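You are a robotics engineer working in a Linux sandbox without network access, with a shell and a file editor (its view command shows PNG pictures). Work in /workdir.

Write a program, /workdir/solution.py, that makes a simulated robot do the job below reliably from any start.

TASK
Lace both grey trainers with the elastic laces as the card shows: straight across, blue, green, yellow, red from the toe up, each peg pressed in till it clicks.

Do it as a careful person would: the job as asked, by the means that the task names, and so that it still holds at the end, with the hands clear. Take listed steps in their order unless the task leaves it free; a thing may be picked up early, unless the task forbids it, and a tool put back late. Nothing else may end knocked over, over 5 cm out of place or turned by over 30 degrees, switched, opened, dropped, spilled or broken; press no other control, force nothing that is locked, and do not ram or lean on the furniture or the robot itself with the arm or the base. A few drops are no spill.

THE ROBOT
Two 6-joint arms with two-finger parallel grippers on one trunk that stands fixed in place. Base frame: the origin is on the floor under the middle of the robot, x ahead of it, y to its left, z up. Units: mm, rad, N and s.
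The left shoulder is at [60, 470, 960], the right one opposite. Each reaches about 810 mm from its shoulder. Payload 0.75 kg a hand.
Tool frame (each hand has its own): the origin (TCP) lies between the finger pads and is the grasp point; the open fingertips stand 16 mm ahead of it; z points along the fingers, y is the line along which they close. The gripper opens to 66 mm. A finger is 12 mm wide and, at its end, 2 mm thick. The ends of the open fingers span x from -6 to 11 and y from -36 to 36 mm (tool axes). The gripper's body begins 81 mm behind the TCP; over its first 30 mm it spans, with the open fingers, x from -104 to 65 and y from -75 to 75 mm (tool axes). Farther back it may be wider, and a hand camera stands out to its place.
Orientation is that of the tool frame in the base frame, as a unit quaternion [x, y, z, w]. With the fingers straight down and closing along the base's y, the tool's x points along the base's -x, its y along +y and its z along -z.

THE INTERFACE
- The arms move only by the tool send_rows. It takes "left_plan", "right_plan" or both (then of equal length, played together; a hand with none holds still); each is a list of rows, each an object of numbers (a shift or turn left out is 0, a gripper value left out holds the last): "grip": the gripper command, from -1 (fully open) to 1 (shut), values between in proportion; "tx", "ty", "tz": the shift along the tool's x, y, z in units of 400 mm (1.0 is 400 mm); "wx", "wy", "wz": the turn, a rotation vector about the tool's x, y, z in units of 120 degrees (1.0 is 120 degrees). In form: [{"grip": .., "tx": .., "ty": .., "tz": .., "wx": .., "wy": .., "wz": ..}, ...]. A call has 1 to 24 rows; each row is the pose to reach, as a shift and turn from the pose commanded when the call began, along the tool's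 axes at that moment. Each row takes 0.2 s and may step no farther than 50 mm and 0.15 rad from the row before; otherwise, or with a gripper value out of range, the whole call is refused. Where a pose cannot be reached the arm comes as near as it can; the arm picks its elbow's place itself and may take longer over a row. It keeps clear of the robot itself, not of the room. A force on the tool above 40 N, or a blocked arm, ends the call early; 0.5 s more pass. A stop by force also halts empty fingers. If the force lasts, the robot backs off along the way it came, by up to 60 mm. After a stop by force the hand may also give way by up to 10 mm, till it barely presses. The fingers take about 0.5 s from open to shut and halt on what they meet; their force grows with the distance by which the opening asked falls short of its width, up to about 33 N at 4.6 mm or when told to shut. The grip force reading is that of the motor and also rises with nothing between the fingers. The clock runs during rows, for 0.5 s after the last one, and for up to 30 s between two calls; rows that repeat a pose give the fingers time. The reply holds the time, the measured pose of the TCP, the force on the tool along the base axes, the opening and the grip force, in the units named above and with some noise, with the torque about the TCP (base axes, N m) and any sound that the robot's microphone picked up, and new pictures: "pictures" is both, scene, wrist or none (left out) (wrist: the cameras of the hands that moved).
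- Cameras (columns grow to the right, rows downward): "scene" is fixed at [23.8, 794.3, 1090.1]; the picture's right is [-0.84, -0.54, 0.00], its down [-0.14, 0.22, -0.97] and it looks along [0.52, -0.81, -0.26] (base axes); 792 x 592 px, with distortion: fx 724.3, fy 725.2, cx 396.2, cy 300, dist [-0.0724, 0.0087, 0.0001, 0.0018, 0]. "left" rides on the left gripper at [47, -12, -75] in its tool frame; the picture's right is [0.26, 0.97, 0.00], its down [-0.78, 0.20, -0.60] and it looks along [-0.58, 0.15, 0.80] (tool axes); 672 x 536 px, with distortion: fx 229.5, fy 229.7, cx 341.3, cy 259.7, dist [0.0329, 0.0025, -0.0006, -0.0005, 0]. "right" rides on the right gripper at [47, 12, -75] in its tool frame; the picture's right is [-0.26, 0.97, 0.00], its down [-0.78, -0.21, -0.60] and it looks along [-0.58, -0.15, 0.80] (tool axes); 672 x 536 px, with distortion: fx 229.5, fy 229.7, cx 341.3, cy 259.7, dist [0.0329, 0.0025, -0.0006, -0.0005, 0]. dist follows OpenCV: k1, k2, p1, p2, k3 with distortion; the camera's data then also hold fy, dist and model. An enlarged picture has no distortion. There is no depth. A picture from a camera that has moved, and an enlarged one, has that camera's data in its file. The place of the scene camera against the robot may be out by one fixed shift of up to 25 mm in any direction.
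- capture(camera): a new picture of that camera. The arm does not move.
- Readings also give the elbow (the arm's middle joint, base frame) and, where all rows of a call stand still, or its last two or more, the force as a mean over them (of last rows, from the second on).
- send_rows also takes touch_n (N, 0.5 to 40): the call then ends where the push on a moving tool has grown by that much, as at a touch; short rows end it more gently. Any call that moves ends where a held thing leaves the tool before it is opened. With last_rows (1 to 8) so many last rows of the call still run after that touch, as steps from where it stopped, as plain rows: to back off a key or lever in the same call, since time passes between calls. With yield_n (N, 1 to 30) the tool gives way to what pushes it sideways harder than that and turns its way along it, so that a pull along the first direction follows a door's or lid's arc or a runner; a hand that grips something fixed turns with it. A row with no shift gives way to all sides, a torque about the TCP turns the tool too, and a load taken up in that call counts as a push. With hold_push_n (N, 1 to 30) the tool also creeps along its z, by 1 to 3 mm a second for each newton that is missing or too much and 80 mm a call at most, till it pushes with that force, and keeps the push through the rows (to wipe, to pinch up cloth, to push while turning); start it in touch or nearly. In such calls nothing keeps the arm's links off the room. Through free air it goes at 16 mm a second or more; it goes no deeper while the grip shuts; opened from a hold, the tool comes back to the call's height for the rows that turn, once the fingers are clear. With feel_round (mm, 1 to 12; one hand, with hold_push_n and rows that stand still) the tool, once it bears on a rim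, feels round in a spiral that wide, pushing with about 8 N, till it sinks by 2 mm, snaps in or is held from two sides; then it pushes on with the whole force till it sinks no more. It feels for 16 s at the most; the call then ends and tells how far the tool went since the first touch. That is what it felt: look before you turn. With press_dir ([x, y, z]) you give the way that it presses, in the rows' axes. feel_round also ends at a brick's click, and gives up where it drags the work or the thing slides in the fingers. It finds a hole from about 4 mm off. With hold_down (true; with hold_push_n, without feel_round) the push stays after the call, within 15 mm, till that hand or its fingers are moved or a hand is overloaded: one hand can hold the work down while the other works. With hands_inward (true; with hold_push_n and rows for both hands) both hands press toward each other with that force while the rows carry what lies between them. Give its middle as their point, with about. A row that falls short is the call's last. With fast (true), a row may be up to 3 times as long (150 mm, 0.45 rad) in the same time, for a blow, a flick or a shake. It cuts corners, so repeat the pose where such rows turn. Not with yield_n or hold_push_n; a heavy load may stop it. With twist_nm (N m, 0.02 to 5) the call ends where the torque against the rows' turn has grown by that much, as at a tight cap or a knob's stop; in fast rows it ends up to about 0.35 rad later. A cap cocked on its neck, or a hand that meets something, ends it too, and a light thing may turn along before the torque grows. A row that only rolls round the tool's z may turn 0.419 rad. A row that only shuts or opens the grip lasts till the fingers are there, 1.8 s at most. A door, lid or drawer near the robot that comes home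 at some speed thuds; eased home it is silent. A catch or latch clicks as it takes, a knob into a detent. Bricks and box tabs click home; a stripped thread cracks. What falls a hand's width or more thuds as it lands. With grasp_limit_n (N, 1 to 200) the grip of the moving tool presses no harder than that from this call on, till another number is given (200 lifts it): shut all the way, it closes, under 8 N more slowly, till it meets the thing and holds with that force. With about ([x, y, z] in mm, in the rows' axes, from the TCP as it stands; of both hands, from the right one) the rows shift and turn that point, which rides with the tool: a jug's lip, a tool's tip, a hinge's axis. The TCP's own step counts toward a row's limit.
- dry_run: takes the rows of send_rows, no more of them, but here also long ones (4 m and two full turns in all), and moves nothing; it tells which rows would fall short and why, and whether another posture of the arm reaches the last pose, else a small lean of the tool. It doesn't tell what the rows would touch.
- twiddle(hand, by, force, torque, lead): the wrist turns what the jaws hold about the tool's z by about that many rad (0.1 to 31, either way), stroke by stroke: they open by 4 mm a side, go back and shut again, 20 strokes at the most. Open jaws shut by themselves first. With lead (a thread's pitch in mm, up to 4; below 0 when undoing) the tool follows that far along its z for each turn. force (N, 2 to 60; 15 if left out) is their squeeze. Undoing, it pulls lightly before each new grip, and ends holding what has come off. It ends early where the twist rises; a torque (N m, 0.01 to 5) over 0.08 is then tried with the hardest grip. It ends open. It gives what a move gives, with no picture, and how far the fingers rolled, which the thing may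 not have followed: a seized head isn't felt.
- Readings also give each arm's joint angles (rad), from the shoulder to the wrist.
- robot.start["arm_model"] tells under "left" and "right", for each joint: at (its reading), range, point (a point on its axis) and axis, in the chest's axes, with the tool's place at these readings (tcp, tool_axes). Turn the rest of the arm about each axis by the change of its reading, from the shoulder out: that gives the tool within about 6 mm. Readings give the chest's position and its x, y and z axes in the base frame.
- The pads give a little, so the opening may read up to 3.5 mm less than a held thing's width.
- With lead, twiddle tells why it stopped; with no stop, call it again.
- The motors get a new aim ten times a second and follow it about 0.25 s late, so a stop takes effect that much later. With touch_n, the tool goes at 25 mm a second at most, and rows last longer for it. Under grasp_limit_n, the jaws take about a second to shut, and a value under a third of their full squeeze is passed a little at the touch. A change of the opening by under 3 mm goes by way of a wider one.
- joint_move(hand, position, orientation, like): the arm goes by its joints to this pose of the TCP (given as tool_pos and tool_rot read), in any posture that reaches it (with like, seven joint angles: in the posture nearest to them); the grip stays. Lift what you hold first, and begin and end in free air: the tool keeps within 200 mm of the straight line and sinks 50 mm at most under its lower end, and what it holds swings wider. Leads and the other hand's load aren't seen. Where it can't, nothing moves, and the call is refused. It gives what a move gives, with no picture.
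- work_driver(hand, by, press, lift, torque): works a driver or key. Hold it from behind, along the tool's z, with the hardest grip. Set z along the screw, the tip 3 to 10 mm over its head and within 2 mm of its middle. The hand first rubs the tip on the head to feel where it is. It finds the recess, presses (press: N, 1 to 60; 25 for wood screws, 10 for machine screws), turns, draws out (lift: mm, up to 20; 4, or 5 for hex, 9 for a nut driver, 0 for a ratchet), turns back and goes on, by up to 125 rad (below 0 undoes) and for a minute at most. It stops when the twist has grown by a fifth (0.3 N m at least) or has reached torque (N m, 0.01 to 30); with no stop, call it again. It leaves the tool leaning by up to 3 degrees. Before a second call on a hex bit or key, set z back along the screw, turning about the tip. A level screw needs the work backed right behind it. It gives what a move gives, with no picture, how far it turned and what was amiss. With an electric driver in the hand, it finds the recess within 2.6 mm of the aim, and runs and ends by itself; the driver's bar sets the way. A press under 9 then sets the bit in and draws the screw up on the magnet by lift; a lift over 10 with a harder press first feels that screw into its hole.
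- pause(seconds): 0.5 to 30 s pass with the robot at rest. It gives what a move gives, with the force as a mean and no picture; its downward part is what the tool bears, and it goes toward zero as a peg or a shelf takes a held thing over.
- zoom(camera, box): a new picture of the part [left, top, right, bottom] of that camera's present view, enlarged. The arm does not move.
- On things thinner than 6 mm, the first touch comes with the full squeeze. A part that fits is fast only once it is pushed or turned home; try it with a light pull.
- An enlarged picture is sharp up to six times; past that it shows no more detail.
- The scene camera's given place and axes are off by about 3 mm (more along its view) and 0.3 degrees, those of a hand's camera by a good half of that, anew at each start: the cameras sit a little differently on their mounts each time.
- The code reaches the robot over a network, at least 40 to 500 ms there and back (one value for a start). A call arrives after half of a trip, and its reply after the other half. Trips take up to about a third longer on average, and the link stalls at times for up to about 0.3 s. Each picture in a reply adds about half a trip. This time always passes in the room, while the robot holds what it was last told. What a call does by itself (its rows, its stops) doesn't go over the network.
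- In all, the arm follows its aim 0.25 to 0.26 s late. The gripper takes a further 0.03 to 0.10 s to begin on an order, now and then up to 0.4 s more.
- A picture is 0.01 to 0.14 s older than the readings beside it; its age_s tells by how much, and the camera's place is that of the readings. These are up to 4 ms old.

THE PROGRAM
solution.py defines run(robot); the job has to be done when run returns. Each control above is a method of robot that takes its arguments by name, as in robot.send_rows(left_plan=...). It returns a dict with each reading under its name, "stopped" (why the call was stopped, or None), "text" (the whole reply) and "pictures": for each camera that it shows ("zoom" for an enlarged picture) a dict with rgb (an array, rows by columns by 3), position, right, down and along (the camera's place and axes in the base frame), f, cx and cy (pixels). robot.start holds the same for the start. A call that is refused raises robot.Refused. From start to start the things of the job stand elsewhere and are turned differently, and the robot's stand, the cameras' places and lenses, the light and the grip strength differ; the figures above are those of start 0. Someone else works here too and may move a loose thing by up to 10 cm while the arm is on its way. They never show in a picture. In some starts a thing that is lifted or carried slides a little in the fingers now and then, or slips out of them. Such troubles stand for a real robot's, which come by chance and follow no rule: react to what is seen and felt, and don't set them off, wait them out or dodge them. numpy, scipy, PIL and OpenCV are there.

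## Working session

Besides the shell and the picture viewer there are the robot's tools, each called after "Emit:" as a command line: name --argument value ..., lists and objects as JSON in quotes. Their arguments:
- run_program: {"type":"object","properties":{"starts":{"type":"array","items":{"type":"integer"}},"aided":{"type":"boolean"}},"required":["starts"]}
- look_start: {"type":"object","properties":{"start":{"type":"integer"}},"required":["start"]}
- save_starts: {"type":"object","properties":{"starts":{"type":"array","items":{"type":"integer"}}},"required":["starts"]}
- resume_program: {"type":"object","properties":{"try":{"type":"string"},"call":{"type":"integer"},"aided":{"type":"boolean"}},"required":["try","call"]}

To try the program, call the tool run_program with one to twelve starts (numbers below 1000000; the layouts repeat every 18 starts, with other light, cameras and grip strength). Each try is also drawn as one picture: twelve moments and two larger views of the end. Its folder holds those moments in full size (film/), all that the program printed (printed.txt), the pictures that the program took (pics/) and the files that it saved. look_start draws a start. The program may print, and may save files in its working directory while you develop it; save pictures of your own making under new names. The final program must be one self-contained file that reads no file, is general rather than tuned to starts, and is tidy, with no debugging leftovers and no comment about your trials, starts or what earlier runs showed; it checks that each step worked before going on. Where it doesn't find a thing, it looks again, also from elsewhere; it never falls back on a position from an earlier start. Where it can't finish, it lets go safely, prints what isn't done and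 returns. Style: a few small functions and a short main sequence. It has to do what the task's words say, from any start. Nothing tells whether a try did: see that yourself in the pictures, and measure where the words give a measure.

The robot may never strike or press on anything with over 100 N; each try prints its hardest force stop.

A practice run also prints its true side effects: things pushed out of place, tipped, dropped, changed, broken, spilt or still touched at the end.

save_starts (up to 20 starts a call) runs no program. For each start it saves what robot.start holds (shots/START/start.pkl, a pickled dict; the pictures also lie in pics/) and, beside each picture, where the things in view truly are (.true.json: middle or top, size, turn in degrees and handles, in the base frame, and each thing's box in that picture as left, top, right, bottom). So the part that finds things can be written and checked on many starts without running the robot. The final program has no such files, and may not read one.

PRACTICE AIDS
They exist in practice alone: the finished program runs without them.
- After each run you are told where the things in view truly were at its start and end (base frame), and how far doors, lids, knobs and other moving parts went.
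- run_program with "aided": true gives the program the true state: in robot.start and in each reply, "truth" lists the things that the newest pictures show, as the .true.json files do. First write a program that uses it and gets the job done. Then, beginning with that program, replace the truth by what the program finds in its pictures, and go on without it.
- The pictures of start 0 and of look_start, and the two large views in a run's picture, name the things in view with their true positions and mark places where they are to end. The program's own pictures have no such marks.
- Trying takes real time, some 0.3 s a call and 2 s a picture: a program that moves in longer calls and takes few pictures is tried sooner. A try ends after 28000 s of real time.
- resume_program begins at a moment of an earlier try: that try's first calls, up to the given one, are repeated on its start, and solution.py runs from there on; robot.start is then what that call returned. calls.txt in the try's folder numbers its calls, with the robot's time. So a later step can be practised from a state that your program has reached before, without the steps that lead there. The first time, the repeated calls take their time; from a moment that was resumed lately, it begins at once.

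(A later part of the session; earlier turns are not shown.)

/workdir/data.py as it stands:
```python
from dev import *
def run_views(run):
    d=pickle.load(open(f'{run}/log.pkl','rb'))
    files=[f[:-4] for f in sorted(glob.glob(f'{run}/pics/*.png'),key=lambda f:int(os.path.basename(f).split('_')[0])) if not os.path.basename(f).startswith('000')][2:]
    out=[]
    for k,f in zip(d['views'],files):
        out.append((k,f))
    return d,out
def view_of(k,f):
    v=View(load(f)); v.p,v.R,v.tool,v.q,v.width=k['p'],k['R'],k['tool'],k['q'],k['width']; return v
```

```bash
cd /workdir && cat src/d_bench.py src/e_plan.py
```

```text
BOARD = np.array([75.0, 55.0, 12.0])
BOARD_HOLES = np.array([x + y for x in (-54, -18, 18, 54) for y in (31j, -31j)])
OPENING = 21.0


def hand_points(width):
    """Points on the outside of the hand at an opening, in the tool's axes."""
    back, edge, face, finger = grid([0, 2.5, 5, 8, 12, 17, 24, 33, 45, 58], [-1, 0, 1], [0, 1], [-1, 1])
    fingers = np.c_[TIP[0] + edge * (5 + 0.36 * back), finger * (width / 2 + face * (2 + 0.27 * back)), TIP[2] - back]
    body = [grid([-22, 22], [-width / 2 - 32, width / 2 + 32], [-46]), grid([-30, 0, 30], [-75, -38, 0, 38, 75], [-81]),
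            grid([48, 66], [-22, 22], [-70]), grid([-104, -70], [-24, 24], [-100]), grid([-100], [-24, 24], [-135]),
            grid([-45, 45], [-45, 45], [-150, -215])]
    return np.vstack([fingers] + [np.transpose(part) for part in body])


class Bench:
    """An arm at work on a shoe, and what it knows of the room round them."""

    def __init__(self, arm, shoe, other):
        self.arm, self.shoe, self.other, self.middle = arm, shoe, other, (shoe.p + other.p) / 2
        self.shoes, self.board, self.board_score, self.loose, self.clutter, self.views = (shoe, other), None, 0, {}, [], []
        self.calibration, self.focus, self.held, self.taken_at, self.tried = None, shoe.p, None, None, []

    def beside_shoe(self, x, y):
        return np.stack(np.broadcast_arrays(self.middle[0] + x, self.middle[1] + self.arm.sign * (y + 82), TABLE), -1)

    def on_board(self, X, margin=0.0):
        if self.board is None:
            return np.zeros(X.shape[:-1], bool)
        return np.max(np.abs((X - self.board[0]) @ self.board[1])[..., :2] - BOARD[:2], axis=-1) < margin

    def floor(self, X, margin=-6.0):
        return TABLE + BOARD[2] * self.on_board(X, margin)

    def above(self, X, margin=0.0):
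        """How far points are above the table, the board and the shoes."""
        return np.min([X[..., 2] - self.floor(X, margin + 2)] + [shoe.above(X, margin) for shoe in self.shoes], axis=0)

    def unknown(self, X):
        """How high things may stand: the card behind the toes and other work to the sides, beyond the lace in hand."""
        ahead, aside = np.abs(X - self.middle)[..., 1], np.abs(self.focus - self.middle)[1]
        card = np.clip(2.6 * (X[..., 0] - max(self.middle[0] + 150, self.focus[0] + 25)), 0, 215)
        return np.maximum(card, np.clip(1.3 * (ahead - max(385, aside + 25)), 0, 170))

    def crowding(self, p, R, width=OPENING, margin=0.0):
        """By how much the hand at these poses comes too near to something (mm)."""
        points = hand_points(width)
        need = margin + 0.07 * (TIP[2] - points[:, 2])
        X = p[..., None, :] + points @ inverse(R)
        return np.maximum(need - np.minimum(self.above(X, need), X[..., 2] - TABLE - self.unknown(X)), 0).max(-1)

    def travel(self, goal):
        """Go to a posture by a way that is high enough, also for a lace that hangs from the hand."""
        arm, hanging = self.arm, 0 if self.held is None else 88
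        for height in TABLE + np.array([0, 70, 110, 140, 170, 200, 235, 270]):
            first, last = arm.raised(arm.q, height), arm.raised(goal, height)
            p, R = arm.pose(np.linspace(first, last, 25))
            if (self.crowding(p, R, arm.width, 18) + arm.near_stand(p, R)).max() == 0 and self.above(p + R @ TIP, 25).min() > hanging:
                break
        for q, fast in ((first, False), (last, not hanging), (goal, False)):
            if np.abs(q - arm.q).max() > 0.02 or q is goal and last is not goal:
                arm.swing(q, fast)

    def views_of(self, X, distance, radius, count):
        """Pictures of a point from different sides, none of them from behind a shoe."""
        arm, views = self.arm, []
        lean, side, roll = grid(np.arange(0.02, 0.9, 0.12), np.arange(-2.0, 2.1, 0.4) + np.random.uniform(-0.2, 0.2), [-0.8, 0, 0.8])
        R = frame(-leaning(lean, bearing_to(X, arm.shoulder) + side), leaning(np.pi / 2, bearing_to(X, arm.shoulder) + roll))
        p = X - R @ [15 - 0.12 * (distance - 100) + 45 * (self.held is not None), 0, distance]
        q, eyes = arm.joints(p, R), p + R @ arm.eye[0]
        rays = unit(eyes - X)
        blocked = (self.above(X + np.arange(25, 130, 10)[:, None, None] * rays) < 6).any(0)
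        cost = 100 * (arm.room(q) < 0.1) + 30 * arm.near_stand(p, R) + 10 * self.crowding(p, R, 66, 18) + 10 * blocked + 2 * angle(rays, UP) + np.random.uniform(0, 0.4, len(q))
        for _ in range(count):
            i = np.argmin(cost + 0.3 * np.abs(q - arm.q).max(1))
            if cost[i] >= 100:
                raise Failed('a place cannot be looked at')
            self.travel(q[i])
            views.append(arm.zoom(X, radius))
            cost = cost + 25 * np.maximum(0.6 - angle(rays, rays[i]), 0)
        return views

    def find_shoe(self, sure=True):
        """Look for the shoe where it was, and then round about."""
        shoe = self.shoe
        for x, y, radius in ((0, 0, 90), (0, 0, 150), (50, 60, 130), (-60, 60, 130), (-60, -50, 130), (50, -50, 130)):
            view = self.views_of(shoe.p + [x, self.arm.sign * y, 0], 1.2 * radius + 30, radius, 1)[0]
            found = [pattern for pattern in shoe.search(view) if abs(pattern[0] - flat(self.other.p)) > 60 and abs(pattern[0] - flat(shoe.p)) < 140]
            if found:
                shoe.fit([(view, *found[0][1:])], 300, 1, rough=True)
                if not sure or shoe.follow([view] if radius < 100 else self.views_of(shoe.p, 130, 75, 2)) >= 4:
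                    return
        raise Failed('the shoe was not found')

    def find_board(self, view):
        """The board beside the shoe is known by its four pairs of holes, and by its like shade from end to end. The best sight counts."""
        X = self.beside_shoe(0, 160) + BOARD[2] * UP
        P = flat(view.at_height(holes(view, X)[0], X[2]))
        a, b, row = grid(P, P, BOARD_HOLES[::2].real)
        way, strips = (a - b) / 62.5j, np.transpose(grid([-64, 0, 64], np.arange(-40, 41, 10), [0]))
        ok = (np.abs(np.abs(way) - 1) < 0.14) & (np.abs(np.angle(way)) < 0.6)
        for pair, way, row in zip((a + b)[ok] / 2, way[ok] / np.abs(way[ok]), row[ok]):
            middle = pair - row * way
            p, R = np.array([middle.real, middle.imag, X[2]]), about(UP, np.angle(way))
            shades = np.median(np.log(sample(view.rgb, view.pixels(p + strips @ R.T)).mean(1) + 10).reshape(3, -1), axis=1)
            score = (np.abs((middle + way * BOARD_HOLES)[:, None] - P).min(1) < 5.5).sum() - min(np.ptp(shades), 0.9)
            if score > self.board_score:
                self.board, self.board_score = (p, R), score
        say('board', round(self.board_score, 2), self.board and self.board[0] - self.shoe.p, level=2)  #dbg

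    def landed(self, view, uv):
        """Where the rays of these pixels come to the height of a lace that lies on something."""
        X = view.p + np.arange(60, 700, 2.0)[:, None, None] * view.rays(uv)
        return X[(self.above(X) < 6).argmax(0), np.arange(len(uv))]

    def sightings(self, view, colour):
        """Patches of a colour that may be a loose lace, the likeliest first, each as a few points."""
        mask = cv2.morphologyEx((tint(view, colour) > 0.3).astype(np.uint8), cv2.MORPH_CLOSE, np.ones((9, 9)))
        _, labels, stats, _ = cv2.connectedComponentsWithStats(mask)
        found = []
        for i in np.flatnonzero(stats[1:, 4] > 25)[:40] + 1:
            uv = np.argwhere(labels == i)[:, ::-1]
            X = self.landed(view, uv[::len(uv) // 40 + 1])
            middle, length = (X.min(0) + X.max(0)) / 2, norm(X[:, None] - X).max()
            area, (ahead, aside, _) = len(uv) / view.scale(middle) ** 2, middle - self.shoe.p
            if 60 < area < 1100 and -270 < ahead < 235 and -200 < self.arm.sign * aside < 680 and not (norm(middle - self.other.p) < 70):
                found.append((abs(length - LACES[colour][0] - 12), X))
        return [X for _, X in sorted(found, key=lambda f: f[0])]

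    def doubt(self, X):
        """0 where this side's laces mostly lie, 1 far out among other things, 2 across the shoe."""
        y = X[:, 1].mean()
        return 2 if self.arm.sign * (y - self.shoe.p[1]) < -60 else int(abs(y - self.middle[1]) > 385)

    def overlook(self, X, radius):
        """A picture from high above a point, or none where it can't be reached."""
        self.focus = self.shoe.p
        self.arm.open_to(66)
        with suppress(Failed):
            yield self.views_of(X, 230, radius, 1)[0]

    def survey(self):
        """Look over the table, part by part; yields the pictures."""
        for x, y in ((-10, 160), (-20, 300), (-130, 170), (120, 170), (-30, 75), (130, 320), (-120, 320), (0, 0), (-40, -85), (150, -40), (-170, -40),
                     (-80, 450), (80, 450), (-80, 570), (80, 570)):
            yield from self.overlook(self.beside_shoe(x, y), 170)

    def inspect(self, colour, X):
        """The pegs of a colour that lie round a point, the best fits first; the heads of other laces there are noted too."""
        self.focus = X
        self.arm.open_to(66)
        self.views = views = self.views_of(X, 105, 62, 2)
        if norm(X - self.shoe.p) < 70 and self.shoe.follow(views) < 3:
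            self.find_shoe()
        heights = TABLE, TABLE + (115 if min(norm(X - shoe.p) for shoe in self.shoes) < 170 else 60)
        places = {each: head_places(views, each, X, 64, heights) for each in LACES}
        fits = sorted((fit_peg(views, colour, centre, self.floor(centre)) for centre in places[colour]), key=lambda fit: fit[1])
        pegs = []
        for peg, area in fits:
            if area < 45 and all(norm(peg.centre - other.centre) > 8 for other in pegs):
                pegs.append(peg)
        others = [centre for centre in sum(places.values(), []) if self.above(centre) > 0 and all(norm(centre - peg.centre) > 8 for peg in pegs)]
        self.clutter = others + [peg.centre for peg in pegs]
        say(' see', colour, [describe(self, peg) for peg in pegs], len(self.clutter))  #dbg
        KEEP[-1]['pegs'] = KEEP[-2]['pegs'] = [(peg.centre, peg.axis, peg.cord) for peg in pegs]  #dbg
        return pegs

    def places(self, colour):
        """Where to look for a lace: in its eyelets once it is begun; else where it was last seen, then all over the table."""
        k = 2 * COLOURS.index(colour)
        if self.shoe.clicked[k:k + 2].any():
            for _ in range(2):
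                yield self.shoe.marks()[k:k + 2]
            return
        if colour in self.loose:
            yield self.loose.pop(colour)
        doubtful = []
        for view in self.survey():
            for X in self.sightings(view, colour)[:3]:
                if not self.doubt(X):
                    yield X
                elif all(norm(X.mean(0) - other.mean(0)) > 25 for other in doubtful):
                    doubtful.append(X)
        for X in sorted(doubtful, key=self.doubt):
            for view in self.overlook(X.mean(0), 110):
                yield from [again for again in self.sightings(view, colour) if norm(again.mean(0) - X.mean(0)) < 30][:1]

    def find_lace(self, colour):
        """The pegs of this side's lace of a colour."""
        for X in self.places(colour):
            pegs = self.inspect(colour, (X.min(0) + X.max(0)) / 2)
            if len(pegs) == 1:
                pegs = max(self.inspect(colour, pegs[0].centre + 25 * pegs[0].cord * [1, 1, 0]), pegs, key=len)
            if pegs:
                self.loose[colour] = np.linspace(pegs[0].centre, pegs[:2][-1].centre, 8)
                return pegs[:2]
        raise Failed('the lace was not found')

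    def look_round(self):
        """Note where the board and the laces lie."""
        self.board_score = 5
        for count, view in enumerate(self.survey()):
            self.find_board(view)
            for colour in LACES:
                for X in self.sightings(view, colour)[:1]:
                    if colour not in self.loose and not self.doubt(X) and abs(norm(X[:, None] - X).max() - LACES[colour][0] - 12) < 18:
                        self.loose[colour] = X
            if len(self.loose) == len(LACES) and self.board_score > 6 or count == 5:
                break
        say('survey', count, {c: (X.mean(0) - self.shoe.p)[:2].round() for c, X in self.loose.items()}, level=2)  #dbg

    def get_ready(self):
        """Calibrate the arm on the shoe, which is sought anew if that fails."""
        try:
            calibrate(self)
        except Failed:
            self.arm.offsets, self.arm.mount = np.zeros((2, 6))
            self.shoe.p, self.shoe.R = np.r_[self.shoe.p[:2], TABLE + EYELET_HEIGHT], frame(UP, self.shoe.R[:, 0])
            self.find_shoe(sure=False)
            raise
        self.calibration = self.arm.offsets, self.arm.mount

    def take_over(self):
        """Use the calibration that was made on this shoe."""
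        self.arm.offsets, self.arm.mount = self.calibration
        self.arm.note(self.arm.reply)

    def withdraw(self):
        """Take the arm out of the other one's way."""
        self.focus = self.shoe.p
        if np.abs(self.arm.q - parked(self.arm)).max() > 0.1:
            retry(lambda: self.travel(parked(self.arm)))


LIFT = 12.0


def strain(arm, p, R):
    """A cost for poses near or past the limits of the reach."""
    room = arm.room(arm.joints(p, R))
    return np.where(room < 0, 1000, 8 * np.maximum(0.15 - room, 0) + 3 * arm.near_stand(p, R))


def pose_cost(bench, p, R, width=OPENING):
    cost = strain(bench.arm, p, R)
    cost[cost < 100] += 1.5 * bench.crowding(p[cost < 100], R[cost < 100], width)
    return cost


def gripping(peg, roll, slant, flip):
    """Tool poses that pinch a peg's head: roll round its axis from the cord, slant from its axis, and the camera's side."""
    axes = peg.axes() @ about(UP, roll) @ about(Y_AXIS, slant)
    R = axes @ about(UP, np.pi * flip)
    return peg.centre + 2.2 * R[..., 2] - 0.8 * peg.axis * np.asarray(slant < 1.7)[..., None] - R @ TIP, R


def usable(bench, peg, p, R, cost):
    """The cheapest of some grips for a peg: their poses, the peg's poses in the hand, and their costs."""
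    cost = cost + pose_cost(bench, p, R)
    cost[cost < 12] += pose_cost(bench, (p - 28 * R[..., 2])[cost < 12], R[cost < 12])
    fingers = p[:, None] + hand_points(OPENING)[:84] @ inverse(R)
    for centre in bench.clutter:
        cost += 2 * np.maximum(7.5 - norm(fingers - centre).min(1), 0)
    for centre, before in bench.tried:
        cost += 3 * (norm(centre - peg.centre) < 8) * np.maximum(1 - norm(turn_of(before.T @ R)), 0)
    keep = np.argsort(cost)[:min((cost < 12).sum(), 200)]
    return p[keep], R[keep], peg.seen_from(p, R)[keep], cost[keep]


def head_grips(bench, peg):
    """Grips on a peg's head. A finger that comes down on the cord rolls the peg."""
    roll, slant, flip = grid(np.radians(np.arange(-180, 180, 10)), np.radians(np.arange(5, 180, 10)), [0, 1])
    rolled = np.where(np.abs(roll) < 2.5, roll - np.clip(roll, -1.05, 1.05), 0)
    cost = np.interp(np.degrees(np.abs(roll)), [0, 50, 90, 110, 140, 160, 180], [0, 0, 1.2, 6, 6, 0.5, 0.3])
    return usable(bench, Peg(peg.centre, peg.axis, about(peg.axis, rolled) @ peg.cord), *gripping(peg, roll, slant, flip), cost)


def cord_grips(bench, colour, peg):
    """Grips on the cord near a peg."""
    piece = cord_piece(bench.views, colour, peg)
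    piece.centre[2] -= np.clip(bench.above(piece.centre) - 4, -3, 2.5)
    roll, slant, flip = grid(np.radians(np.arange(-50, 51, 10)), np.radians(np.arange(30, 151, 10)), [0, 1])
    return usable(bench, peg, *gripping(piece, np.pi + roll, slant, flip), 2 * roll ** 2)


def by_cord(held):
    return norm(held.centre - TIP) > 12


def carrying(held, goal):
    """The tool pose that brings a held peg to a goal."""
    R = goal.axes() @ inverse(held.axes())
    return goal.centre - apply(R, held.centre), R


def goal_costs(bench, held, goals, costs, width):
    """For each held peg, the whole cost of bringing it to each of some goals."""
    p, R = carrying(held[:, None], goals)
    costs = np.broadcast_to(costs, p.shape[:2]) + strain(bench.arm, p + 25 * UP, R)
    total = np.full(costs.shape, 1000.0)
    total[costs < 50] = costs[costs < 50] + pose_cost(bench, p[costs < 50], R[costs < 50], width)
    return total


def seatings(bench, held, k):
    """Poses in which a peg may be pressed into an eyelet, and their costs for each held peg. A free end is kept off the laces nearer the toe."""
    seat = bench.shoe.seat(k)
    spin, tilt = grid(np.radians(np.arange(-60, 61, 10)), [0, 1, 2, 3, 4])
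    tilts = 0.1 * np.array([[0, 0, 0], [1, 0, 0], [-1, 0, 0], [0, 1, 0], [0, -1, 0]])[tilt] @ seat.axes().T
    R = turn(tilts) @ about(seat.axis, spin)
    goals = Peg(seat.centre + HEAD * (seat.axis - R @ seat.axis), R @ seat.axis, R @ seat.cord)
    usual = 0.5 if bench.shoe.clicked[k ^ 1] else np.where((goals.cord - seat.cord) @ bench.shoe.R[:, 0] > 0, 0.3, 0.6)
    slant, viewed = np.degrees([angle(held.axis, UP), angle(held.axis, held.centre - bench.arm.eye[0])])
    awkward = (1.5 * (held.axis[:, 0] > 0.3) + np.interp(slant, [60, 75, 85, 95, 115, 125], [0, 0.6, 2, 6, 14, 100])
               + np.interp(viewed, [10, 20, 28, 72, 85, 100, 112], [4, 1, 0, 0, 2, 2, 0]))
    return goals, goal_costs(bench, held, goals, awkward[:, None] + (spin / usual) ** 2 + 2.5 * (tilt > 0), 15)


def table_lies(bench, colour, k):
    """Poses in which a peg may be laid down beside the shoe so that it is easy to grip for lacing, and their costs."""
    x, y, bearing, hand = grid([-150, -110, -45, -10, 25, 100], [120, 150, 180, 210, 250], np.radians(np.arange(0, 360, 30)), [-1, 1])
    axis, cord = leaning(np.pi / 2, bearing), leaning(np.pi / 2, bearing + hand * np.pi / 2)
    middle = bench.beside_shoe(x, y)
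    reach = middle[:, None] + np.array([-42, 0, 42, 0, 0])[:, None] * cord[:, None] + np.array([0, 0, 0, -20, 20])[:, None] * axis[:, None]
    on = bench.on_board(reach, -4).all(1)
    lies = Peg(middle - 30 * cord + (HEAD + 1.5 + BOARD[2] * on[:, None]) * UP, axis, cord)
    others = np.vstack([bench.shoe.p] + [X for other, X in bench.loose.items() if other != colour])
    cost = 20 * (~on & bench.on_board(reach, 8).any(1)) + np.maximum(30 - cKDTree(others[:, :2]).query(reach[..., :2])[0].min(1), 0) / 2
    side = bench.arm.sign * (1 if k % 2 else -1)
    wanted = hand == -side
    taken = Peg(lies.centre + 60 * cord * ~wanted[:, None], axis, np.where(wanted[:, None], cord, -cord))
    p, R = gripping(taken, np.pi / 2 * side, np.radians(50), 0)
    cost = cost + 1.0 * ~wanted + 2 * pose_cost(bench, p, R) + 2 * strain(bench.arm, p - 50 * R[..., 2], R) + norm(middle - bench.beside_shoe(-20, 150)) / 200
    keep = np.concatenate([np.flatnonzero(kind)[np.argsort(cost[kind])[:45]] for kind in (wanted, ~wanted)])
    return lies[keep], cost[keep]


def flap_lies(bench, k):
    """Poses in which a peg may be laid down on the shoe next to its eyelet, best with the pin toward the heel, and their costs."""
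    seat = bench.shoe.seat(k)
    pitch, spin, roll = grid(np.radians(np.arange(10, 121, 15)), [-0.6, -0.3, 0, 0.3, 0.6], [-0.8, -0.4, 0, 0.4, 0.8])
    R = about(UP, spin) @ about(bench.shoe.R[:, 1], pitch) @ about(seat.axis, roll)
    centre = seat.centre + np.outer(np.interp(pitch, [0, 1.0, 1.6], [10, 4, 2.5]), UP) + 2 * seat.cord
    return Peg(centre, R @ seat.axis, R @ seat.cord), (np.abs(pitch - 1.1) + np.abs(spin) + 0.6 * np.abs(roll)) * 3


def layings(bench, held, colour, k):
    """Poses in which a peg may be laid down for a better grip, and their costs for each held peg."""
    goals, costs = flap_lies(bench, k) if bench.shoe.clicked[k ^ 1] else table_lies(bench, colour, k)
    return goals, goal_costs(bench, held, goals, costs, OPENING)


def straight(arm, start, held, goal):
    """Whether the hand can carry a peg straight from a pose to just above a goal."""
    p, R = carrying(held, goal)
    return arm.smooth(arm.line(start, (p + LIFT * UP, R), 5))


def best_goal(bench, goals, costs, limit, near=True):
    """The cheapest goal for the peg in the hand; near, it is one that the hand can go straight to, and with little turning."""
    arm = bench.arm
    turning = norm(turn_of(carrying(bench.held, goals)[1] @ arm.R.T))
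    for i in np.argsort(costs[0] + 1.5 * near * turning):
        if costs[0, i] < limit and (not near or straight(arm, (arm.p, arm.R), bench.held, goals[i])):
            return goals[i]
    say('  no goal', costs.min().round(1), limit, arm.q)  #dbg
    raise Failed('the peg sits too badly in the hand')


def choose(bench, colour, pegs, k):
    """Which peg to take and by which pose, how it will sit in the hand, and whether it can go straight to its eyelet."""
    heads, plans = [(peg, *head_grips(bench, peg)) for peg in pegs], []
    for direct, handicap, options in ((True, 0, heads), (False, 5, heads), (False, 11, ((peg, *cord_grips(bench, colour, peg)) for peg in pegs))):
        if plans and min(plan[0] for plan in plans) < handicap:
            break
        for peg, p, R, held, cost in options:
            if not len(cost):
                continue
            goals, further = seatings(bench, held, k) if direct else layings(bench, held, colour, k)
            total = cost + further.min(1) + handicap
            for i in np.argsort(total)[:40]:
                if not bench.shoe.clicked[k ^ 1] or straight(bench.arm, (p[i] + LIFT * UP, R[i]), held[i], goals[further[i].argmin()]):
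                    plans.append((total[i], peg, (p[i], R[i]), held[i], direct))
                    say('  plan', handicap, cost[i].round(1), further[i].min().round(1), describe_grip(bench, peg, R[i]), level=2)  #dbg
                    break
    if not plans or min(plan[0] for plan in plans) > 40:
        raise NoGrip('no grip on the lace can be reached')
    return min(plans, key=lambda plan: plan[0])[1:]
```

```bash
cd /workdir && grep -H -B2 -A3 REFUSED runs/028_start{0,3,8,10,14}/log.txt | cut -c1-330 | head -90
```

```text
runs/028_start0/log.txt-245 #44   shoe [[1]] [-0.  -0.1] -0.0 [0.]
runs/028_start0/log.txt-245 #44   seat 1 [8. 6.] 0.3
runs/028_start0/log.txt:257 #44 REFUSED row 1 steps farther than a row can; nothing moved
runs/028_start0/log.txt-258 #44  FAILED the arm was stopped
runs/028_start0/log.txt-258 #44  lay (88 199 -71|0.9 0.5 -0.0|0.5 -0.9 -0.0)
runs/028_start0/log.txt-290 #46  see blue ['(96 202 -73|0.9 0.4 0.2|0.4 -0.9 0.0)', '(115 149 -73|0.9 0.3 0.2|-0.3 1.0 0.0)'] 2
--
runs/028_start3/log.txt-707 #95   shoe [[0]] [ 0.6 -1.4] -0.1 [0.1]
runs/028_start3/log.txt-707 #95   seat 3 [0. 0.] 0.3
runs/028_start3/log.txt:721 #95 REFUSED row 1 steps farther than a row can; nothing moved
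runs/028_start3/log.txt-722 #95  FAILED the arm was stopped
runs/028_start3/log.txt-722 #95  lay (14 26 12|-0.6 -0.1 -0.8|0.1 -1.0 0.1)
runs/028_start3/log.txt-736 #97   shoe [[4, 6], [2, 4, 6, 7]] [-3.3  4.6] 2.8 [0.1 0.1 0.3 0.1 0.1 0.1]
--
runs/028_start8/log.txt-158 #37   shoe [[]] [0. 0.] 0.0 []
runs/028_start8/log.txt-158 #37   seat 1 [19.  0.] 0.3
runs/028_start8/log.txt:170 #37 REFUSED row 1 steps farther than a row can; nothing moved
runs/028_start8/log.txt-172 #37  FAILED the arm was stopped
runs/028_start8/log.txt-172 #37  lay (-25 157 -59|0.5 -0.8 -0.0|-0.8 -0.5 0.0)
runs/028_start8/log.txt-200 #39  see blue ['(-25 153 -60|0.5 -0.9 0.0|-0.9 -0.5 -0.1)', '(-77 134 -60|0.2 -1.0 0.1|1.0 0.2 -0.1)'] 2
--
runs/028_start10/log.txt-1180 #129   seated 7 True [ 0.6 -0.1 -0.1] 11.0
runs/028_start10/log.txt-1180 #129 LACE left red 1
runs/028_start10/log.txt:1271 #148 REFUSED row 1 steps farther than a row can; nothing moved
runs/028_start10/log.txt-1273 #148  FAILED the arm was stopped
runs/028_start10/log.txt:1358 #166 REFUSED row 1 steps farther than a row can; nothing moved
runs/028_start10/log.txt-1359 #166  FAILED the arm was stopped
runs/028_start10/log.txt:1447 #184 REFUSED row 1 steps farther than a row can; nothing moved
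runs/028_start10/log.txt-1449 #184  FAILED the arm was stopped
runs/028_start10/log.txt:1537 #203 REFUSED row 1 steps farther than a row can; nothing moved
runs/028_start10/log.txt-1538 #203  FAILED the arm was stopped
runs/028_start10/log.txt:1620 #221 REFUSED row 1 steps farther than a row can; nothing moved
runs/028_start10/log.txt-1622 #221  FAILED the arm was stopped
runs/028_start10/log.txt-1712 #240 STOP ['stopped in row 7 (right hand): the force on the tool passed its limit at 40 N (the readings are from after the stop); the commanded pose is now the me'] [-0.3  0.9  1.  -0.6  0.8  1.1]
runs/028_start10/log.txt-1712 #240  FAILED the arm was stopped
--
runs/028_start14/log.txt-942 #118   shoe [[0, 7]] [-0.2  0.1] 0.3 [0.6 0.1]
runs/028_start14/log.txt-942 #118   seat 7 [19.  0.] 0.3
runs/028_start14/log.txt:954 #118 REFUSED row 1 steps farther than a row can; nothing moved
runs/028_start14/log.txt-955 #118  FAILED the arm was stopped
runs/028_start14/log.txt-955 #118  lay (13 152 -59|0.5 -0.9 -0.0|-0.9 -0.5 0.0)
runs/028_start14/log.txt-984 #120  see red ['(14 154 -61|0.5 -0.9 0.0|-0.9 -0.5 -0.0)', '(-48 123 -60|0.4 -0.9 0.0|0.9 0.4 -0.0)'] 2
```

```bash
cd /workdir && sed -n 1,200p runs/028_start8/log.txt | awk '$1>=140 && $1<=520' | cut -c1-300 | head -90
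```

```text
143 #35   shoe [[0, 1, 2, 3, 4, 5, 7]] [ 0.2 -0.7] -0.1 [0.1 0.  0.  0.  0.1 0.  0. ]
143 #35   shoe [[0, 1, 2, 3, 4, 5, 7]] [0. 0.] 0.0 [0.1 0.  0.  0.  0.1 0.  0. ]
143 #36   held [ 3.5 -0.  13.9] was [ 2.5 13.9] [79. 75. 11.] 1 10.3 
158 #37   held [ 3.6  0.  13.8] was [ 3.5 13.9] [77. 79.  1.] 4 10.3 
158 #37   shoe [[]] [0. 0.] 0.0 []
158 #37   seat 1 [19.  0.] 0.3
170 #37 REFUSED row 1 steps farther than a row can; nothing moved
172 #37  FAILED the arm was stopped
172 #37  lay (-25 157 -59|0.5 -0.8 -0.0|-0.8 -0.5 0.0)
200 #39  see blue ['(-25 153 -60|0.5 -0.9 0.0|-0.9 -0.5 -0.1)', '(-77 134 -60|0.2 -1.0 0.1|1.0 0.2 -0.1)'] 2
200 #39   plan 0 0.9 0.6 roll 80 slant 55 flip 0 lean 38
200 #39   plan 0 0.9 1000.0 roll -80 slant 95 flip 0 lean 7
200 #39  take 1 True roll 80 slant 55 flip 0 lean 38 left
207 #40   track [0.6 0.1 0.4] 7
210 #40   at [ 0.4  0.6 -0.5] 0 width 10.6
223 #44   shoe [[0, 1, 2, 3, 4, 5, 6, 7]] [-9.6 76.7] 19.2 [4.7 0.5 2.4 1.3 0.2 2.3 2.  3. ]
228 #46   shoe [[0, 1, 3, 5, 7], [0, 1, 3, 5]] [-1.9 -1.5] -0.2 [5.6 1.7 0.7 0.1 0.6 4.1 1.7 1.8 2. ]
231 #47   shoe [[0, 1, 2, 3, 4, 5, 6, 7]] [2.  2.1] -0.1 [3.5 0.6 2.1 0.8 0.5 1.7 1.4 2.5]
236 #49   shoe [[0, 1, 2, 3, 5, 7], [1, 3, 4, 5, 7]] [-1.7 -0.9] 0.5 [1.6 1.  0.4 1.2 1.8 2.2 3.1 2.1 8.  1.1 0.4]
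236 #50   held [ 3.  -0.  15.1] was [ 2.5 14.8] [52. 55.  6.] 3 10.6 
255 #51   held [ 3.  -0.  15.2] was [ 3.  15.1] [52. 52.  1.] 3 10.6 
255 #51   shoe [[]] [0. 0.] 0.0 []
255 #51   seat 1 [0. 0.] 0.3
267 #51   press 8 [[-0.7 -0.3 11.0] 5 [-0.4 -1.1 9.3] [-0.7 -1.9 8.5] [-0.8 -0.7 9.0] [-0.4 -0.9 7.1] [-0.1 -1.0 4.5]] [  0. -16.  11.] True
275 #53   shoe [[0, 2, 3, 5], [3, 4, 5]] [-1.4 -1.4] 1.7 [2.3 1.1 0.4 1.2 2.8 8.3 1.8]
275 #53  see blue ['(40 -24 6|-0.4 0.1 -0.9|-0.1 1.0 0.2)', '(49 30 12|-0.8 0.4 -0.4|-0.3 -0.9 -0.3)'] 3
275 #53   seated 1 True [ 1.3 -1.8 -6.7] 9.0
275 #53   plan 0 0.3 0.0 roll -180 slant 55 flip 0 lean 49
275 #53   plan 0 0.0 13.8 roll 0 slant 65 flip 0 lean 66
275 #53  take 1 True roll -180 slant 55 flip 0 lean 49 left
284 #54   track [0.1 0.3 0.1] 20
289 #54   at [-0.5 -1.3 -0.6] 0 width 10.6
300 #56   shoe [[1, 2, 3, 4, 5, 6, 7]] [99.4 -3.5] -16.9 [1.6 2.  0.9 1.2 0.9 1.4 1.6]
306 #58   shoe [[0, 1, 2, 3, 4, 5, 6], [1, 3, 5, 7]] [-1.   1.1] 1.0 [2.9 0.6 1.8 1.  0.1 2.3 3.4 2.  1.4 0.6 0.5]
306 #59   held [ 5.2 -0.2 16.1] was [ 3.4 14.8] [29. 55. 27.] 7 10.6 
327 #60   held [ 5.1 -0.1 15.6] was [ 5.2 16.1] [28. 29.  5.] 5 10.6 
327 #60   shoe [[]] [0. 0.] 0.0 []
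327 #60   seat 1 [-39.   6.] 0.3
340 #60   press 8 [[0.7 -1.6 11.0] 5 [0.5 -0.0 11.0] [1.3 -0.3 10.6] [1.3 -0.9 9.8] [0.5 -1.1 9.5] [-0.0 -0.8 5.0]] [-3. -1.  9.] True
350 #62   shoe [[0, 1, 2, 3, 4], [3]] [ 0.7 -1.5] -1.6 [3.2 1.  2.  0.  0.3 1.6]
350 #62  see blue ['(38 -24 2|-0.2 -0.0 -1.0|-0.5 0.8 0.1)', '(47 25 10|0.6 -0.2 -0.8|-0.5 -0.8 -0.2)'] 2
350 #62   seated 1 True [ 1.6 -1.9 -3.2] 5.0
350 #62  tamp 1 2.4 41.0 [ 1.6 -1.9 -3.2]
366 #62   press 8 [[-0.5 0.1 11.4] 0 [1.2 2.2 5.1] [0.2 -0.2 5.4] [1.3 2.7 5.0] [-1.2 -0.1 4.6] [2.0 4.6 4.5]] [ 0. -2. 13.] False
374 #64   shoe [[0, 2, 3, 5], [3, 5]] [-0.1 -1.2] 0.0 [4.6 3.3 0.9 0.1 0.8 1.3]
374 #64  see blue ['(47 26 9|0.6 -0.2 -0.7|-0.5 -0.8 -0.2)', '(38 -23 2|-0.2 0.0 -1.0|-0.5 0.9 0.1)'] 2
374 #64   seated 1 False [ 2.5 -1.8 -3.1] 5.0
374 #64  tamp 1 2.3 41.0 [ 2.5 -1.8 -3.1]
384 #64   press 2 [[0.0 -0.2 9.4] 1 [-0.4 0.6 5.4] [-0.0 -0.4 5.2] [3.5 5.6 4.9]] [ 3. -3.  7.] False
391 #66   shoe [[0, 2, 3, 5], []] [1.5 0.9] -1.8 [2.6 0.6 0.4 1.5]
391 #66  see blue ['(44 27 10|0.6 -0.2 -0.8|-0.5 -0.8 -0.2)'] 2
397 #68   shoe [[0, 2, 3, 4, 5], [3, 5]] [-0.4 -0.4] 0.8 [2.1 0.7 0.5 3.  1.1 2.2 0.9]
397 #68  see blue ['(38 -23 2|-0.3 0.1 -0.9|-0.5 0.8 0.3)', '(45 26 9|0.6 -0.3 -0.8|-0.6 -0.8 -0.1)'] 3
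397 #68   seated 1 False [ 2.6 -2.4 -3. ] 7.0
397 #68   plan 0 0.4 0.1 roll 170 slant 55 flip 0 lean 39
397 #68   plan 0 3.9 2.6 roll 160 slant 35 flip 1 lean 47
397 #68  take 1 True roll 170 slant 55 flip 0 lean 39 left
407 #69   track [-0.  -0.1  0.2] 19
412 #69   at [-0.4  1.3  0.1] 0 width 10.6
432 #75  FAILED the shoe was not found
432 #75   no goal 75.5 30 [0.4 0.7 0.9 0.2 1.2 0.7]
432 #75  lay (38 -23 6|-0.3 0.1 -0.9|-0.5 0.8 0.3)
455 #77   shoe [[], []] [0. 0.] 0.0 []
465 #83  FAILED the shoe was not found
473 #86   shoe [[], []] [0. 0.] 0.0 []
486 #92  FAILED the shoe was not found
494 #95   shoe [[], []] [0. 0.] 0.0 []
506 #101  FAILED the shoe was not found
514 #104  see blue [] 0
520 #106   shoe [[], []] [0. 0.] 0.0 []
```

```bash
cd /workdir && cat src/c_shoe.py; cat show2.py st.py
```

```text
# A left shoe's eyelets, pair by pair from the toe, outer one first (x to the toe, y to the left), and their axes.
EYELET_HEIGHT = 78.6
EYELETS = np.array([[37.2, 25.6, -6.7], [37.2, -25.7, -6.8], [12.2, 27.5, -1.7], [12.4, -27.3, -1.8],
                    [-12.5, 28.6, 3.2], [-12.0, -28.55, 2.9], [-37.55, 29.75, 7.8], [-36.9, -29.9, 6.8]])
EYELET_AXES = unit([[.32, -.04, .95], [.32, .03, .95], [.22, .12, .97], [.21, -.14, .97],
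                    [.26, .2, .945], [.22, -.25, .94], [.19, .36, .91], [.14, -.53, .84]])
HOLE = 2.25
# Cross-sections of a shoe from heel to toe: place, half width, and height against the middle of the eyelets.
SECTIONS = np.array([[-156, 0, 5], [-148, 24, 12], [-130, 36, 10], [-100, 42, 8], [-60, 44, 11], [-37, 45, 7.3], [37, 53, -7],
                     [60, 53, -14], [90, 47, -20], [108, 36, -27], [126, 0, -45]])


def fit_disc(grey, centre, shape):
    """The ellipse that bounds a dark disc in a lighter ring, or None."""
    radii = np.linspace(0.3, 1.7, 29)
    for _ in range(3):
        spokes = CIRCLE @ shape.T
        profile = sample(grey, centre + radii[:, None] * spokes[:, None])
        dark, light = np.median(profile[:, :4]), np.median(profile[:, 19:27], axis=1)
        if np.percentile(light, 15) < 1.45 * dark:
            return None
        level = (dark + np.minimum(light, np.median(light))) / 2
        k, j = np.maximum((profile > level[:, None]).argmax(1), 1), np.arange(len(CIRCLE))
        r = radii[k - 1] + 0.05 * np.clip((level - profile[j, k - 1]) / (profile[j, k] - profile[j, k - 1] + 1e-6), 0, 1)
        centre, (a, b), t = cv2.fitEllipse((centre + r[:, None] * spokes).astype(np.float32))
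        if not 0.5 < a <= b < 200:
            return None
        centre, shape = np.array(centre), about(UP, np.radians(t))[:2, :2] * [a / 2, b / 2]
    return (centre, shape) if r.std() < 0.05 + 0.25 / a else None


def dark_discs(rgb, radius):
    """The dark discs of about this radius (pixels): their middles and radii, and the ratio of blue to red round them."""
    colour = rgb.astype(np.float32)
    grey = cv2.GaussianBlur(colour.mean(2), (0, 0), 0.6) + 8
    found = []
    for level in np.geomspace(16, 150, 18):
        _, labels, stats, centres = cv2.connectedComponentsWithStats((grey < level).astype(np.uint8), connectivity=4)
        area = stats[:, 4]
        for i in np.flatnonzero((area > 0.4 * radius ** 2) & (area < 9 * radius ** 2) & (area > 0.4 * stats[:, 2] * stats[:, 3])):
            x, y, w, h = stats[i, :4]
            if i == 0 or any(norm(centres[i] - c) < max(2, min(w, h) / 2) for c, _ in found):
                continue
            spread, axes = np.linalg.eigh(np.cov(np.argwhere(labels[y:y + h, x:x + w] == i)[:, ::-1].T, bias=True) + np.eye(2) / 12)
            if spread[0] > 0.06 * spread[1] and area[i] > 0.88 * 4 * np.pi * np.sqrt(spread.prod()):
                found += filter(None, [fit_disc(grey, centres[i], axes * 2 * np.sqrt(spread))])
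    around = [np.median(sample(colour, c + 3.0 * CIRCLE @ shape.T), axis=0) for c, shape in found]
    return np.array([[*c, np.linalg.norm(shape, 2), b / (r + 1)] for (c, shape), (r, _, b) in zip(found, around)]).reshape(-1, 4)


def holes(view, X):
    """The pixels of the holes that a picture shows at about the height of a point, and which of them lie in something grey."""
    if 'holes' not in view.maps:
        discs = dark_discs(view.rgb, HOLE * view.scale(X))
        size = discs[:, 2] / HOLE / view.scale(view.at_height(discs[:, :2], X[2]))
        discs = discs[(size > 0.6) & (size < 1.7)]
        view.maps['holes'] = discs[:, :2], discs[:, 3] > 0.7
    return view.maps['holes']


def heads(view, colour, X):
    """The pixels of the pegs' heads that a picture shows at about the distance of a point."""
    k = view.scale(X)
    fill = cv2.GaussianBlur(solid(view, colour, k), (0, 0), 3.5 * k)
    return np.argwhere((fill == cv2.dilate(fill, disc(5 * k))) & (fill > 0.52))[:8, ::-1].astype(float)


def flat(X):
    return X[..., :2] @ [1, 1j]


class Shoe:
    def __init__(self, sign, p, R):
        self.sign, self.p, self.R, self.clicked = sign, np.array(p, float), R, np.zeros(8, bool)

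    def eyelets(self):
        return self.p + (EYELETS * [1, self.sign, 1]) @ self.R.T

    def axes(self):
        return (EYELET_AXES * [1, self.sign, 1]) @ self.R.T

    def marks(self):
        """The empty eyelets, and the heads of the pegs in the others."""
        return self.eyelets() + HEAD * self.axes() * self.clicked[:, None]

    def seat(self, k):
        """The pose of a peg that is home in an eyelet."""
        eyelets, axis = self.eyelets(), self.axes()[k]
        return Peg(eyelets[k] + HEAD * axis, -axis, across(eyelets[k ^ 1] - eyelets[k], axis))

    def holds(self, peg, k):
        """Whether a peg has its pin in an eyelet, clicked or not."""
        seat = self.seat(k)
        tip = (peg.centre + PIN_TIP * peg.axis * np.sign(peg.axis @ seat.axis) - seat.centre) @ seat.axes()
        return tip[2] > HEAD + 1.5 and norm(tip[:2]) < 3.5 + 0.2 * (tip[2] - HEAD) and norm(peg.centre - seat.centre) < 8

    def above(self, X, margin=0.0):
        """How far points are above the shoe and its laces, grown sideways by a margin."""
        along, aside, z = np.moveaxis((X - self.p) @ self.R, -1, 0)
        tongue = (np.abs(aside) + margin < 16) & (np.abs(along + 5) < 50)
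        x, y = along - np.clip(along, -margin, margin), np.maximum(np.abs(aside) - margin, 0)
        half, top = (np.interp(x, SECTIONS[:, 0], SECTIONS[:, k]) for k in (1, 2))
        above = z + EYELET_HEIGHT + 12 * tongue - (top + EYELET_HEIGHT) * np.maximum(1 - ((y + 0.01) / (half + 0.001)) ** 6, 0) ** 0.2
        for k in np.flatnonzero(self.clicked):
            x, y, top = (EYELETS[k] + HEAD * EYELET_AXES[k]) * [1, self.sign, 1]
            over_peg = np.hypot(along - x, aside - y) < 7.5 + margin
            over_cord = self.clicked[k ^ 1] & (margin > 2) & (np.abs(along - x) < 4 + margin) & (np.abs(aside) < abs(y))
            above = np.where(over_peg | over_cord, np.minimum(above, z - top - 5 - 2 * over_peg), above)
        return above

    def match(self, view, within):
        """The numbers and pixels of the marks that show near where they are expected."""
        marks, found = self.marks(), {}
        for k in np.flatnonzero(view.shows(marks, 4 * view.scale(self.p)) & ~(self.clicked & behind_fingers(view, marks))):
            if self.clicked[k]:
                peg, area = track_peg(view, COLOURS[k // 2], self.seat(k))
                near = view.pixels(peg.centre[None])[:int(area < 30)]
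            else:
                near = holes(view, self.p)[0]
            near = near[norm(near - view.pixels(marks[k])) < within * view.scale(marks[k])]
            if len(near) == 1:
                found[k] = near[0]
        return np.array(list(found), int), np.reshape(list(found.values()), (-1, 2))

    def search(self, view):
        """All full patterns of marks in a picture: for each, its middle and its marks' numbers and pixels."""
        (seen, grey), marks = holes(view, self.p), self.marks()
        seen = [heads(view, COLOURS[k // 2], marks[k]) if self.clicked[k] else seen[grey] for k in range(8)]
        P = [np.r_[flat(view.at_height(uv, mark[2])), 1e6] for uv, mark in zip(seen, marks)]
        M, guesses, patterns = flat(marks), [], []
        for k in (0, 2, 4, 6):
            outer, inner = grid(P[k], P[k + 1])
            ratio = (outer - inner) / (M[k] - M[k + 1])
            ok = (np.abs(np.abs(ratio) - 1) < 0.2) & (np.abs(np.angle(ratio)) < 1.2)
            guesses += [[np.abs(points - guess) for points, guess in zip(P, a + r * (M - M[k]))] for a, r in zip(outer[ok], ratio[ok])]
        for misses in sorted(guesses, key=lambda misses: sum(min(miss.min(), 7) for miss in misses)):
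            ks = np.flatnonzero([miss.min() < 7 for miss in misses])
            middle = np.mean([P[k][misses[k].argmin()] - M[k] for k in ks]) + flat(self.p)
            if len(ks) >= (5 if self.clicked[ks].any() else 7) and all(abs(middle - other) > 60 for other, _, _ in patterns):
                patterns.append((middle, ks, np.array([seen[k][misses[k].argmin()] for k in ks])))
        return patterns

    def fit(self, sights, shift, spin, rough=False):
        """Slide and turn the shoe on the table so that its marks lie where pictures show them; gives how many of them do."""
        model = self.marks() - self.p
        blur = np.concatenate([0.25 + 0.3 * self.clicked[ks] for _, ks, _ in sights])[:, None]

        def misses(x):
            marks = self.p + [*x[:2], 0] + model @ about(UP, x[2]).T
            return np.vstack([(view.pixels(marks[ks]) - seen) / view.scale(self.p) for view, ks, seen in sights])
        x = np.zeros(3)
        for loss in ('linear',) if rough else ('soft_l1', 'cauchy'):
            x = least_squares(lambda x: np.r_[(misses(x) / blur).ravel(), x / [shift, shift, spin]], x, x_scale=[1, 1, 0.01], loss=loss, f_scale=2.5).x
        good = (norm(misses(x)) < 1.5).sum()
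        say('  shoe', [list(map(int, ks)) for _, ks, _ in sights], x[:2], np.degrees(x[2]).round(1), norm(misses(x)), level=2)  #dbg
        if rough or good >= 2:
            self.p, self.R = self.p + [*x[:2], 0], about(UP, x[2]) @ self.R
        return good

    def follow(self, views):
        """Keep up with small shifts of the shoe; gives how many marks bear its pose out."""
        return self.fit([(view, *self.match(view, 6)) for view in views], 3, 0.02)


def bearing_to(a, b):
    return np.arctan2(b[1] - a[1], b[0] - a[0])


def view_pose(arm, X, distance, lean, side=0.0, roll=0.0):
    """Joint angles that put a point in plain view. The hand leans back to its shoulder, or so far to the side of it."""
    back = leaning(lean + np.arange(0.01, 0.7, 0.08), bearing_to(X, arm.shoulder) + arm.sign * side)
    R = frame(-back, -UP) @ about(UP, arm.sign * roll)
    q = arm.joints(X - apply(R, [15 - 0.12 * (distance - 100), 0, distance]), R)
    return next(iter(q[arm.room(q) > 0.1]), None)


def parked(arm):
    return arm.joints(np.array([340, arm.sign * 430, 1000.0]), frame(-leaning(0.3, np.pi), -X_AXIS))


def find_shoes(arms):
    """The left and the right shoe."""
    shoes = []
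    for x, y in ((470, 80), (400, 80), (540, 80), (440, 170), (440, 0), (520, 170), (520, 0), (340, 80)):
        for arm in arms:
            X = np.array([x, arm.sign * y, TABLE + EYELET_HEIGHT])
            arm.swing(view_pose(arm, X, 200, 0.2, 0.3))
            view = arm.zoom(X, 140)
            arm.swing(parked(arm))
            for _, ks, seen in Shoe(1, X, np.eye(3)).search(view):
                shoe = Shoe(1, X, np.eye(3))
                shoe.fit([(view, ks, seen)], 300, 1, rough=True)
                if all(norm(shoe.p - other.p) > 80 for other in shoes):
                    shoes.append(shoe)
            if len(shoes) == 2:
                shoes.sort(key=lambda shoe: -shoe.p[1])
                shoes[1].sign = -1
                return shoes
    raise Failed('the two shoes were not found')


def fit_arm(arm, shoe, sights):
    """Fit the joints' offsets, the camera's seat and the shoe's pose to pictures of the eyelets; gives each picture's miss (mm)."""
    def misses(x):
        arm.offsets, arm.mount, shoe.p, shoe.R = np.r_[0, x[:5]], x[5:11], x[11:14], turn(x[14:])
        return [(arm.place(view).pixels(shoe.eyelets()[ks]) - seen).ravel() / view.scale(shoe.p) for view, ks, seen in sights]

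    def weighed(x):
        usual = np.r_[x[:11], x[13] - TABLE - EYELET_HEIGHT, x[14:16]] / [.006, .006, .04, .04, .04, 1.5, 1.5, 1.5, .003, .003, .003, 0.2, .01, .01]
        return np.r_[np.concatenate(misses(x)) / 0.15, usual]
    x = np.r_[arm.offsets[1:], arm.mount, shoe.p, turn_of(shoe.R)]
    left = misses(least_squares(weighed, x, x_scale='jac', loss='soft_l1', f_scale=2, max_nfev=15).x)
    arm.note(arm.reply)
    return np.array([np.sqrt(np.mean(miss ** 2)) for miss in left])


def calibrate(bench):
    """Look at the eyelets from many sides, to learn where the hand truly is."""
    arm, shoe, sights = bench.arm, bench.shoe, []
    arm.open_to(66)
    for lean, side, roll, distance in ((.35, 0, 0, 120), (.4, -.6, 0, 90), (.45, -.3, -1.5, 100), (.6, -.5, np.pi, 100), (.4, -.9, np.pi, 60),
                                       (.5, .8, 0, 110), (.45, .3, 1.5, 70), (.75, .6, np.pi, 70), (.5, 1.0, np.pi, 110), (.7, -.5, np.pi, 60)):
        q = view_pose(arm, shoe.p, distance, lean, side, roll)
        if q is None or bench.crowding(*arm.pose(q), 66, 5) + arm.near_stand(*arm.pose(q)) > 0:
            continue
        bench.travel(q)
        view = arm.zoom(shoe.p, 65)
        found = [pattern[1:] for pattern in shoe.search(view) if abs(pattern[0] - flat(shoe.p)) < 70]
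        ks, seen = found[0] if found else shoe.match(view, 5 if len(sights) >= 4 else 0)
        if len(ks) >= 4:
            sights.append((view, ks, seen))
            misses = fit_arm(arm, shoe, sights)
    while len(sights) >= 5 and misses.max() > 0.45:
        sights.pop(misses.argmax())
        misses = fit_arm(arm, shoe, sights)
    say('calibrated', arm.side, len(sights), misses.max().round(2), shoe.p)  #dbg
    if len(sights) < 5:
        raise Failed('the eyelets were not seen well enough')
from data import *
run,cols,w,r=sys.argv[1],int(sys.argv[2]),int(sys.argv[3]),float(sys.argv[4]); ims=[];lab=[]
for a in sys.argv[5:]:
    n,ks=a.split(':'); d,vs=run_views(f'runs/{run}_start{n}')
    for k in ks.split(','):
        for i in range(int(k.split('-')[0]),int(k.split('-')[-1])+1):
            kk,f=vs[i-1]; v=view_of(kk,f); im=(255*(v.rgb/255.)**.7).astype(np.uint8); c=kk['args'][0]
            if 'held' in kk: g=Peg(*kk['held']).moved(*v.tool); im=draw_peg(v,g,im); c=g.centre
            for g in kk.get('pegs',[]): im=draw_peg(v,Peg(*g),im)
            ims.append(crop(im,v,c,r) if r else im); lab.append(f'{n} #{i}')
mont(ims,'v/a.png',cols,w,int(w*.8),lab)
import sys,glob,re,collections
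run=sys.argv[1]
for f in sorted(glob.glob(f'runs/{run}_start*/log.txt'),key=lambda f:int(f.split('start')[1].split('/')[0])):
    out=[];cur=''
    for l in open(f):
        w=l.split()
        if len(w)<3: continue
        if w[2]=='take': cur+=' '+w[3]+{'True':'D','False':'r','cord':'c'}[w[4]]
        elif w[2]=='press': cur+='+' if w[-1]=='True' else '-'
        elif w[2]=='lay': cur+='L'
        elif w[2]=='tamp': cur+=' '+w[3]+'T'
        elif w[2]=='FAILED': cur+='!'+{'click':'clk','moved':'mov','slipped':'slip','reached':'nogrip','found':'nf','stopped':'STOP','peg':'miss','reach':'oor','hand':'bad'}.get(w[-1],w[-1])
        elif w[2]=='LACE': out.append(f'{w[3][0]}{w[4][0].upper()}{"" if w[5]=="1" else "xx"}@{w[0]}:{cur}'); cur=''
        elif w[2] in('SYNC','REFUSED'): cur+='<'+w[2]+'>'
    print(f.split('start')[1].split('/')[0],' | '.join(out),cur)
```

```bash
cd /workdir && python show2.py 028 4 400 0 8:37,38,41-47,52,56,62 && echo ok
```

```text
ok
```

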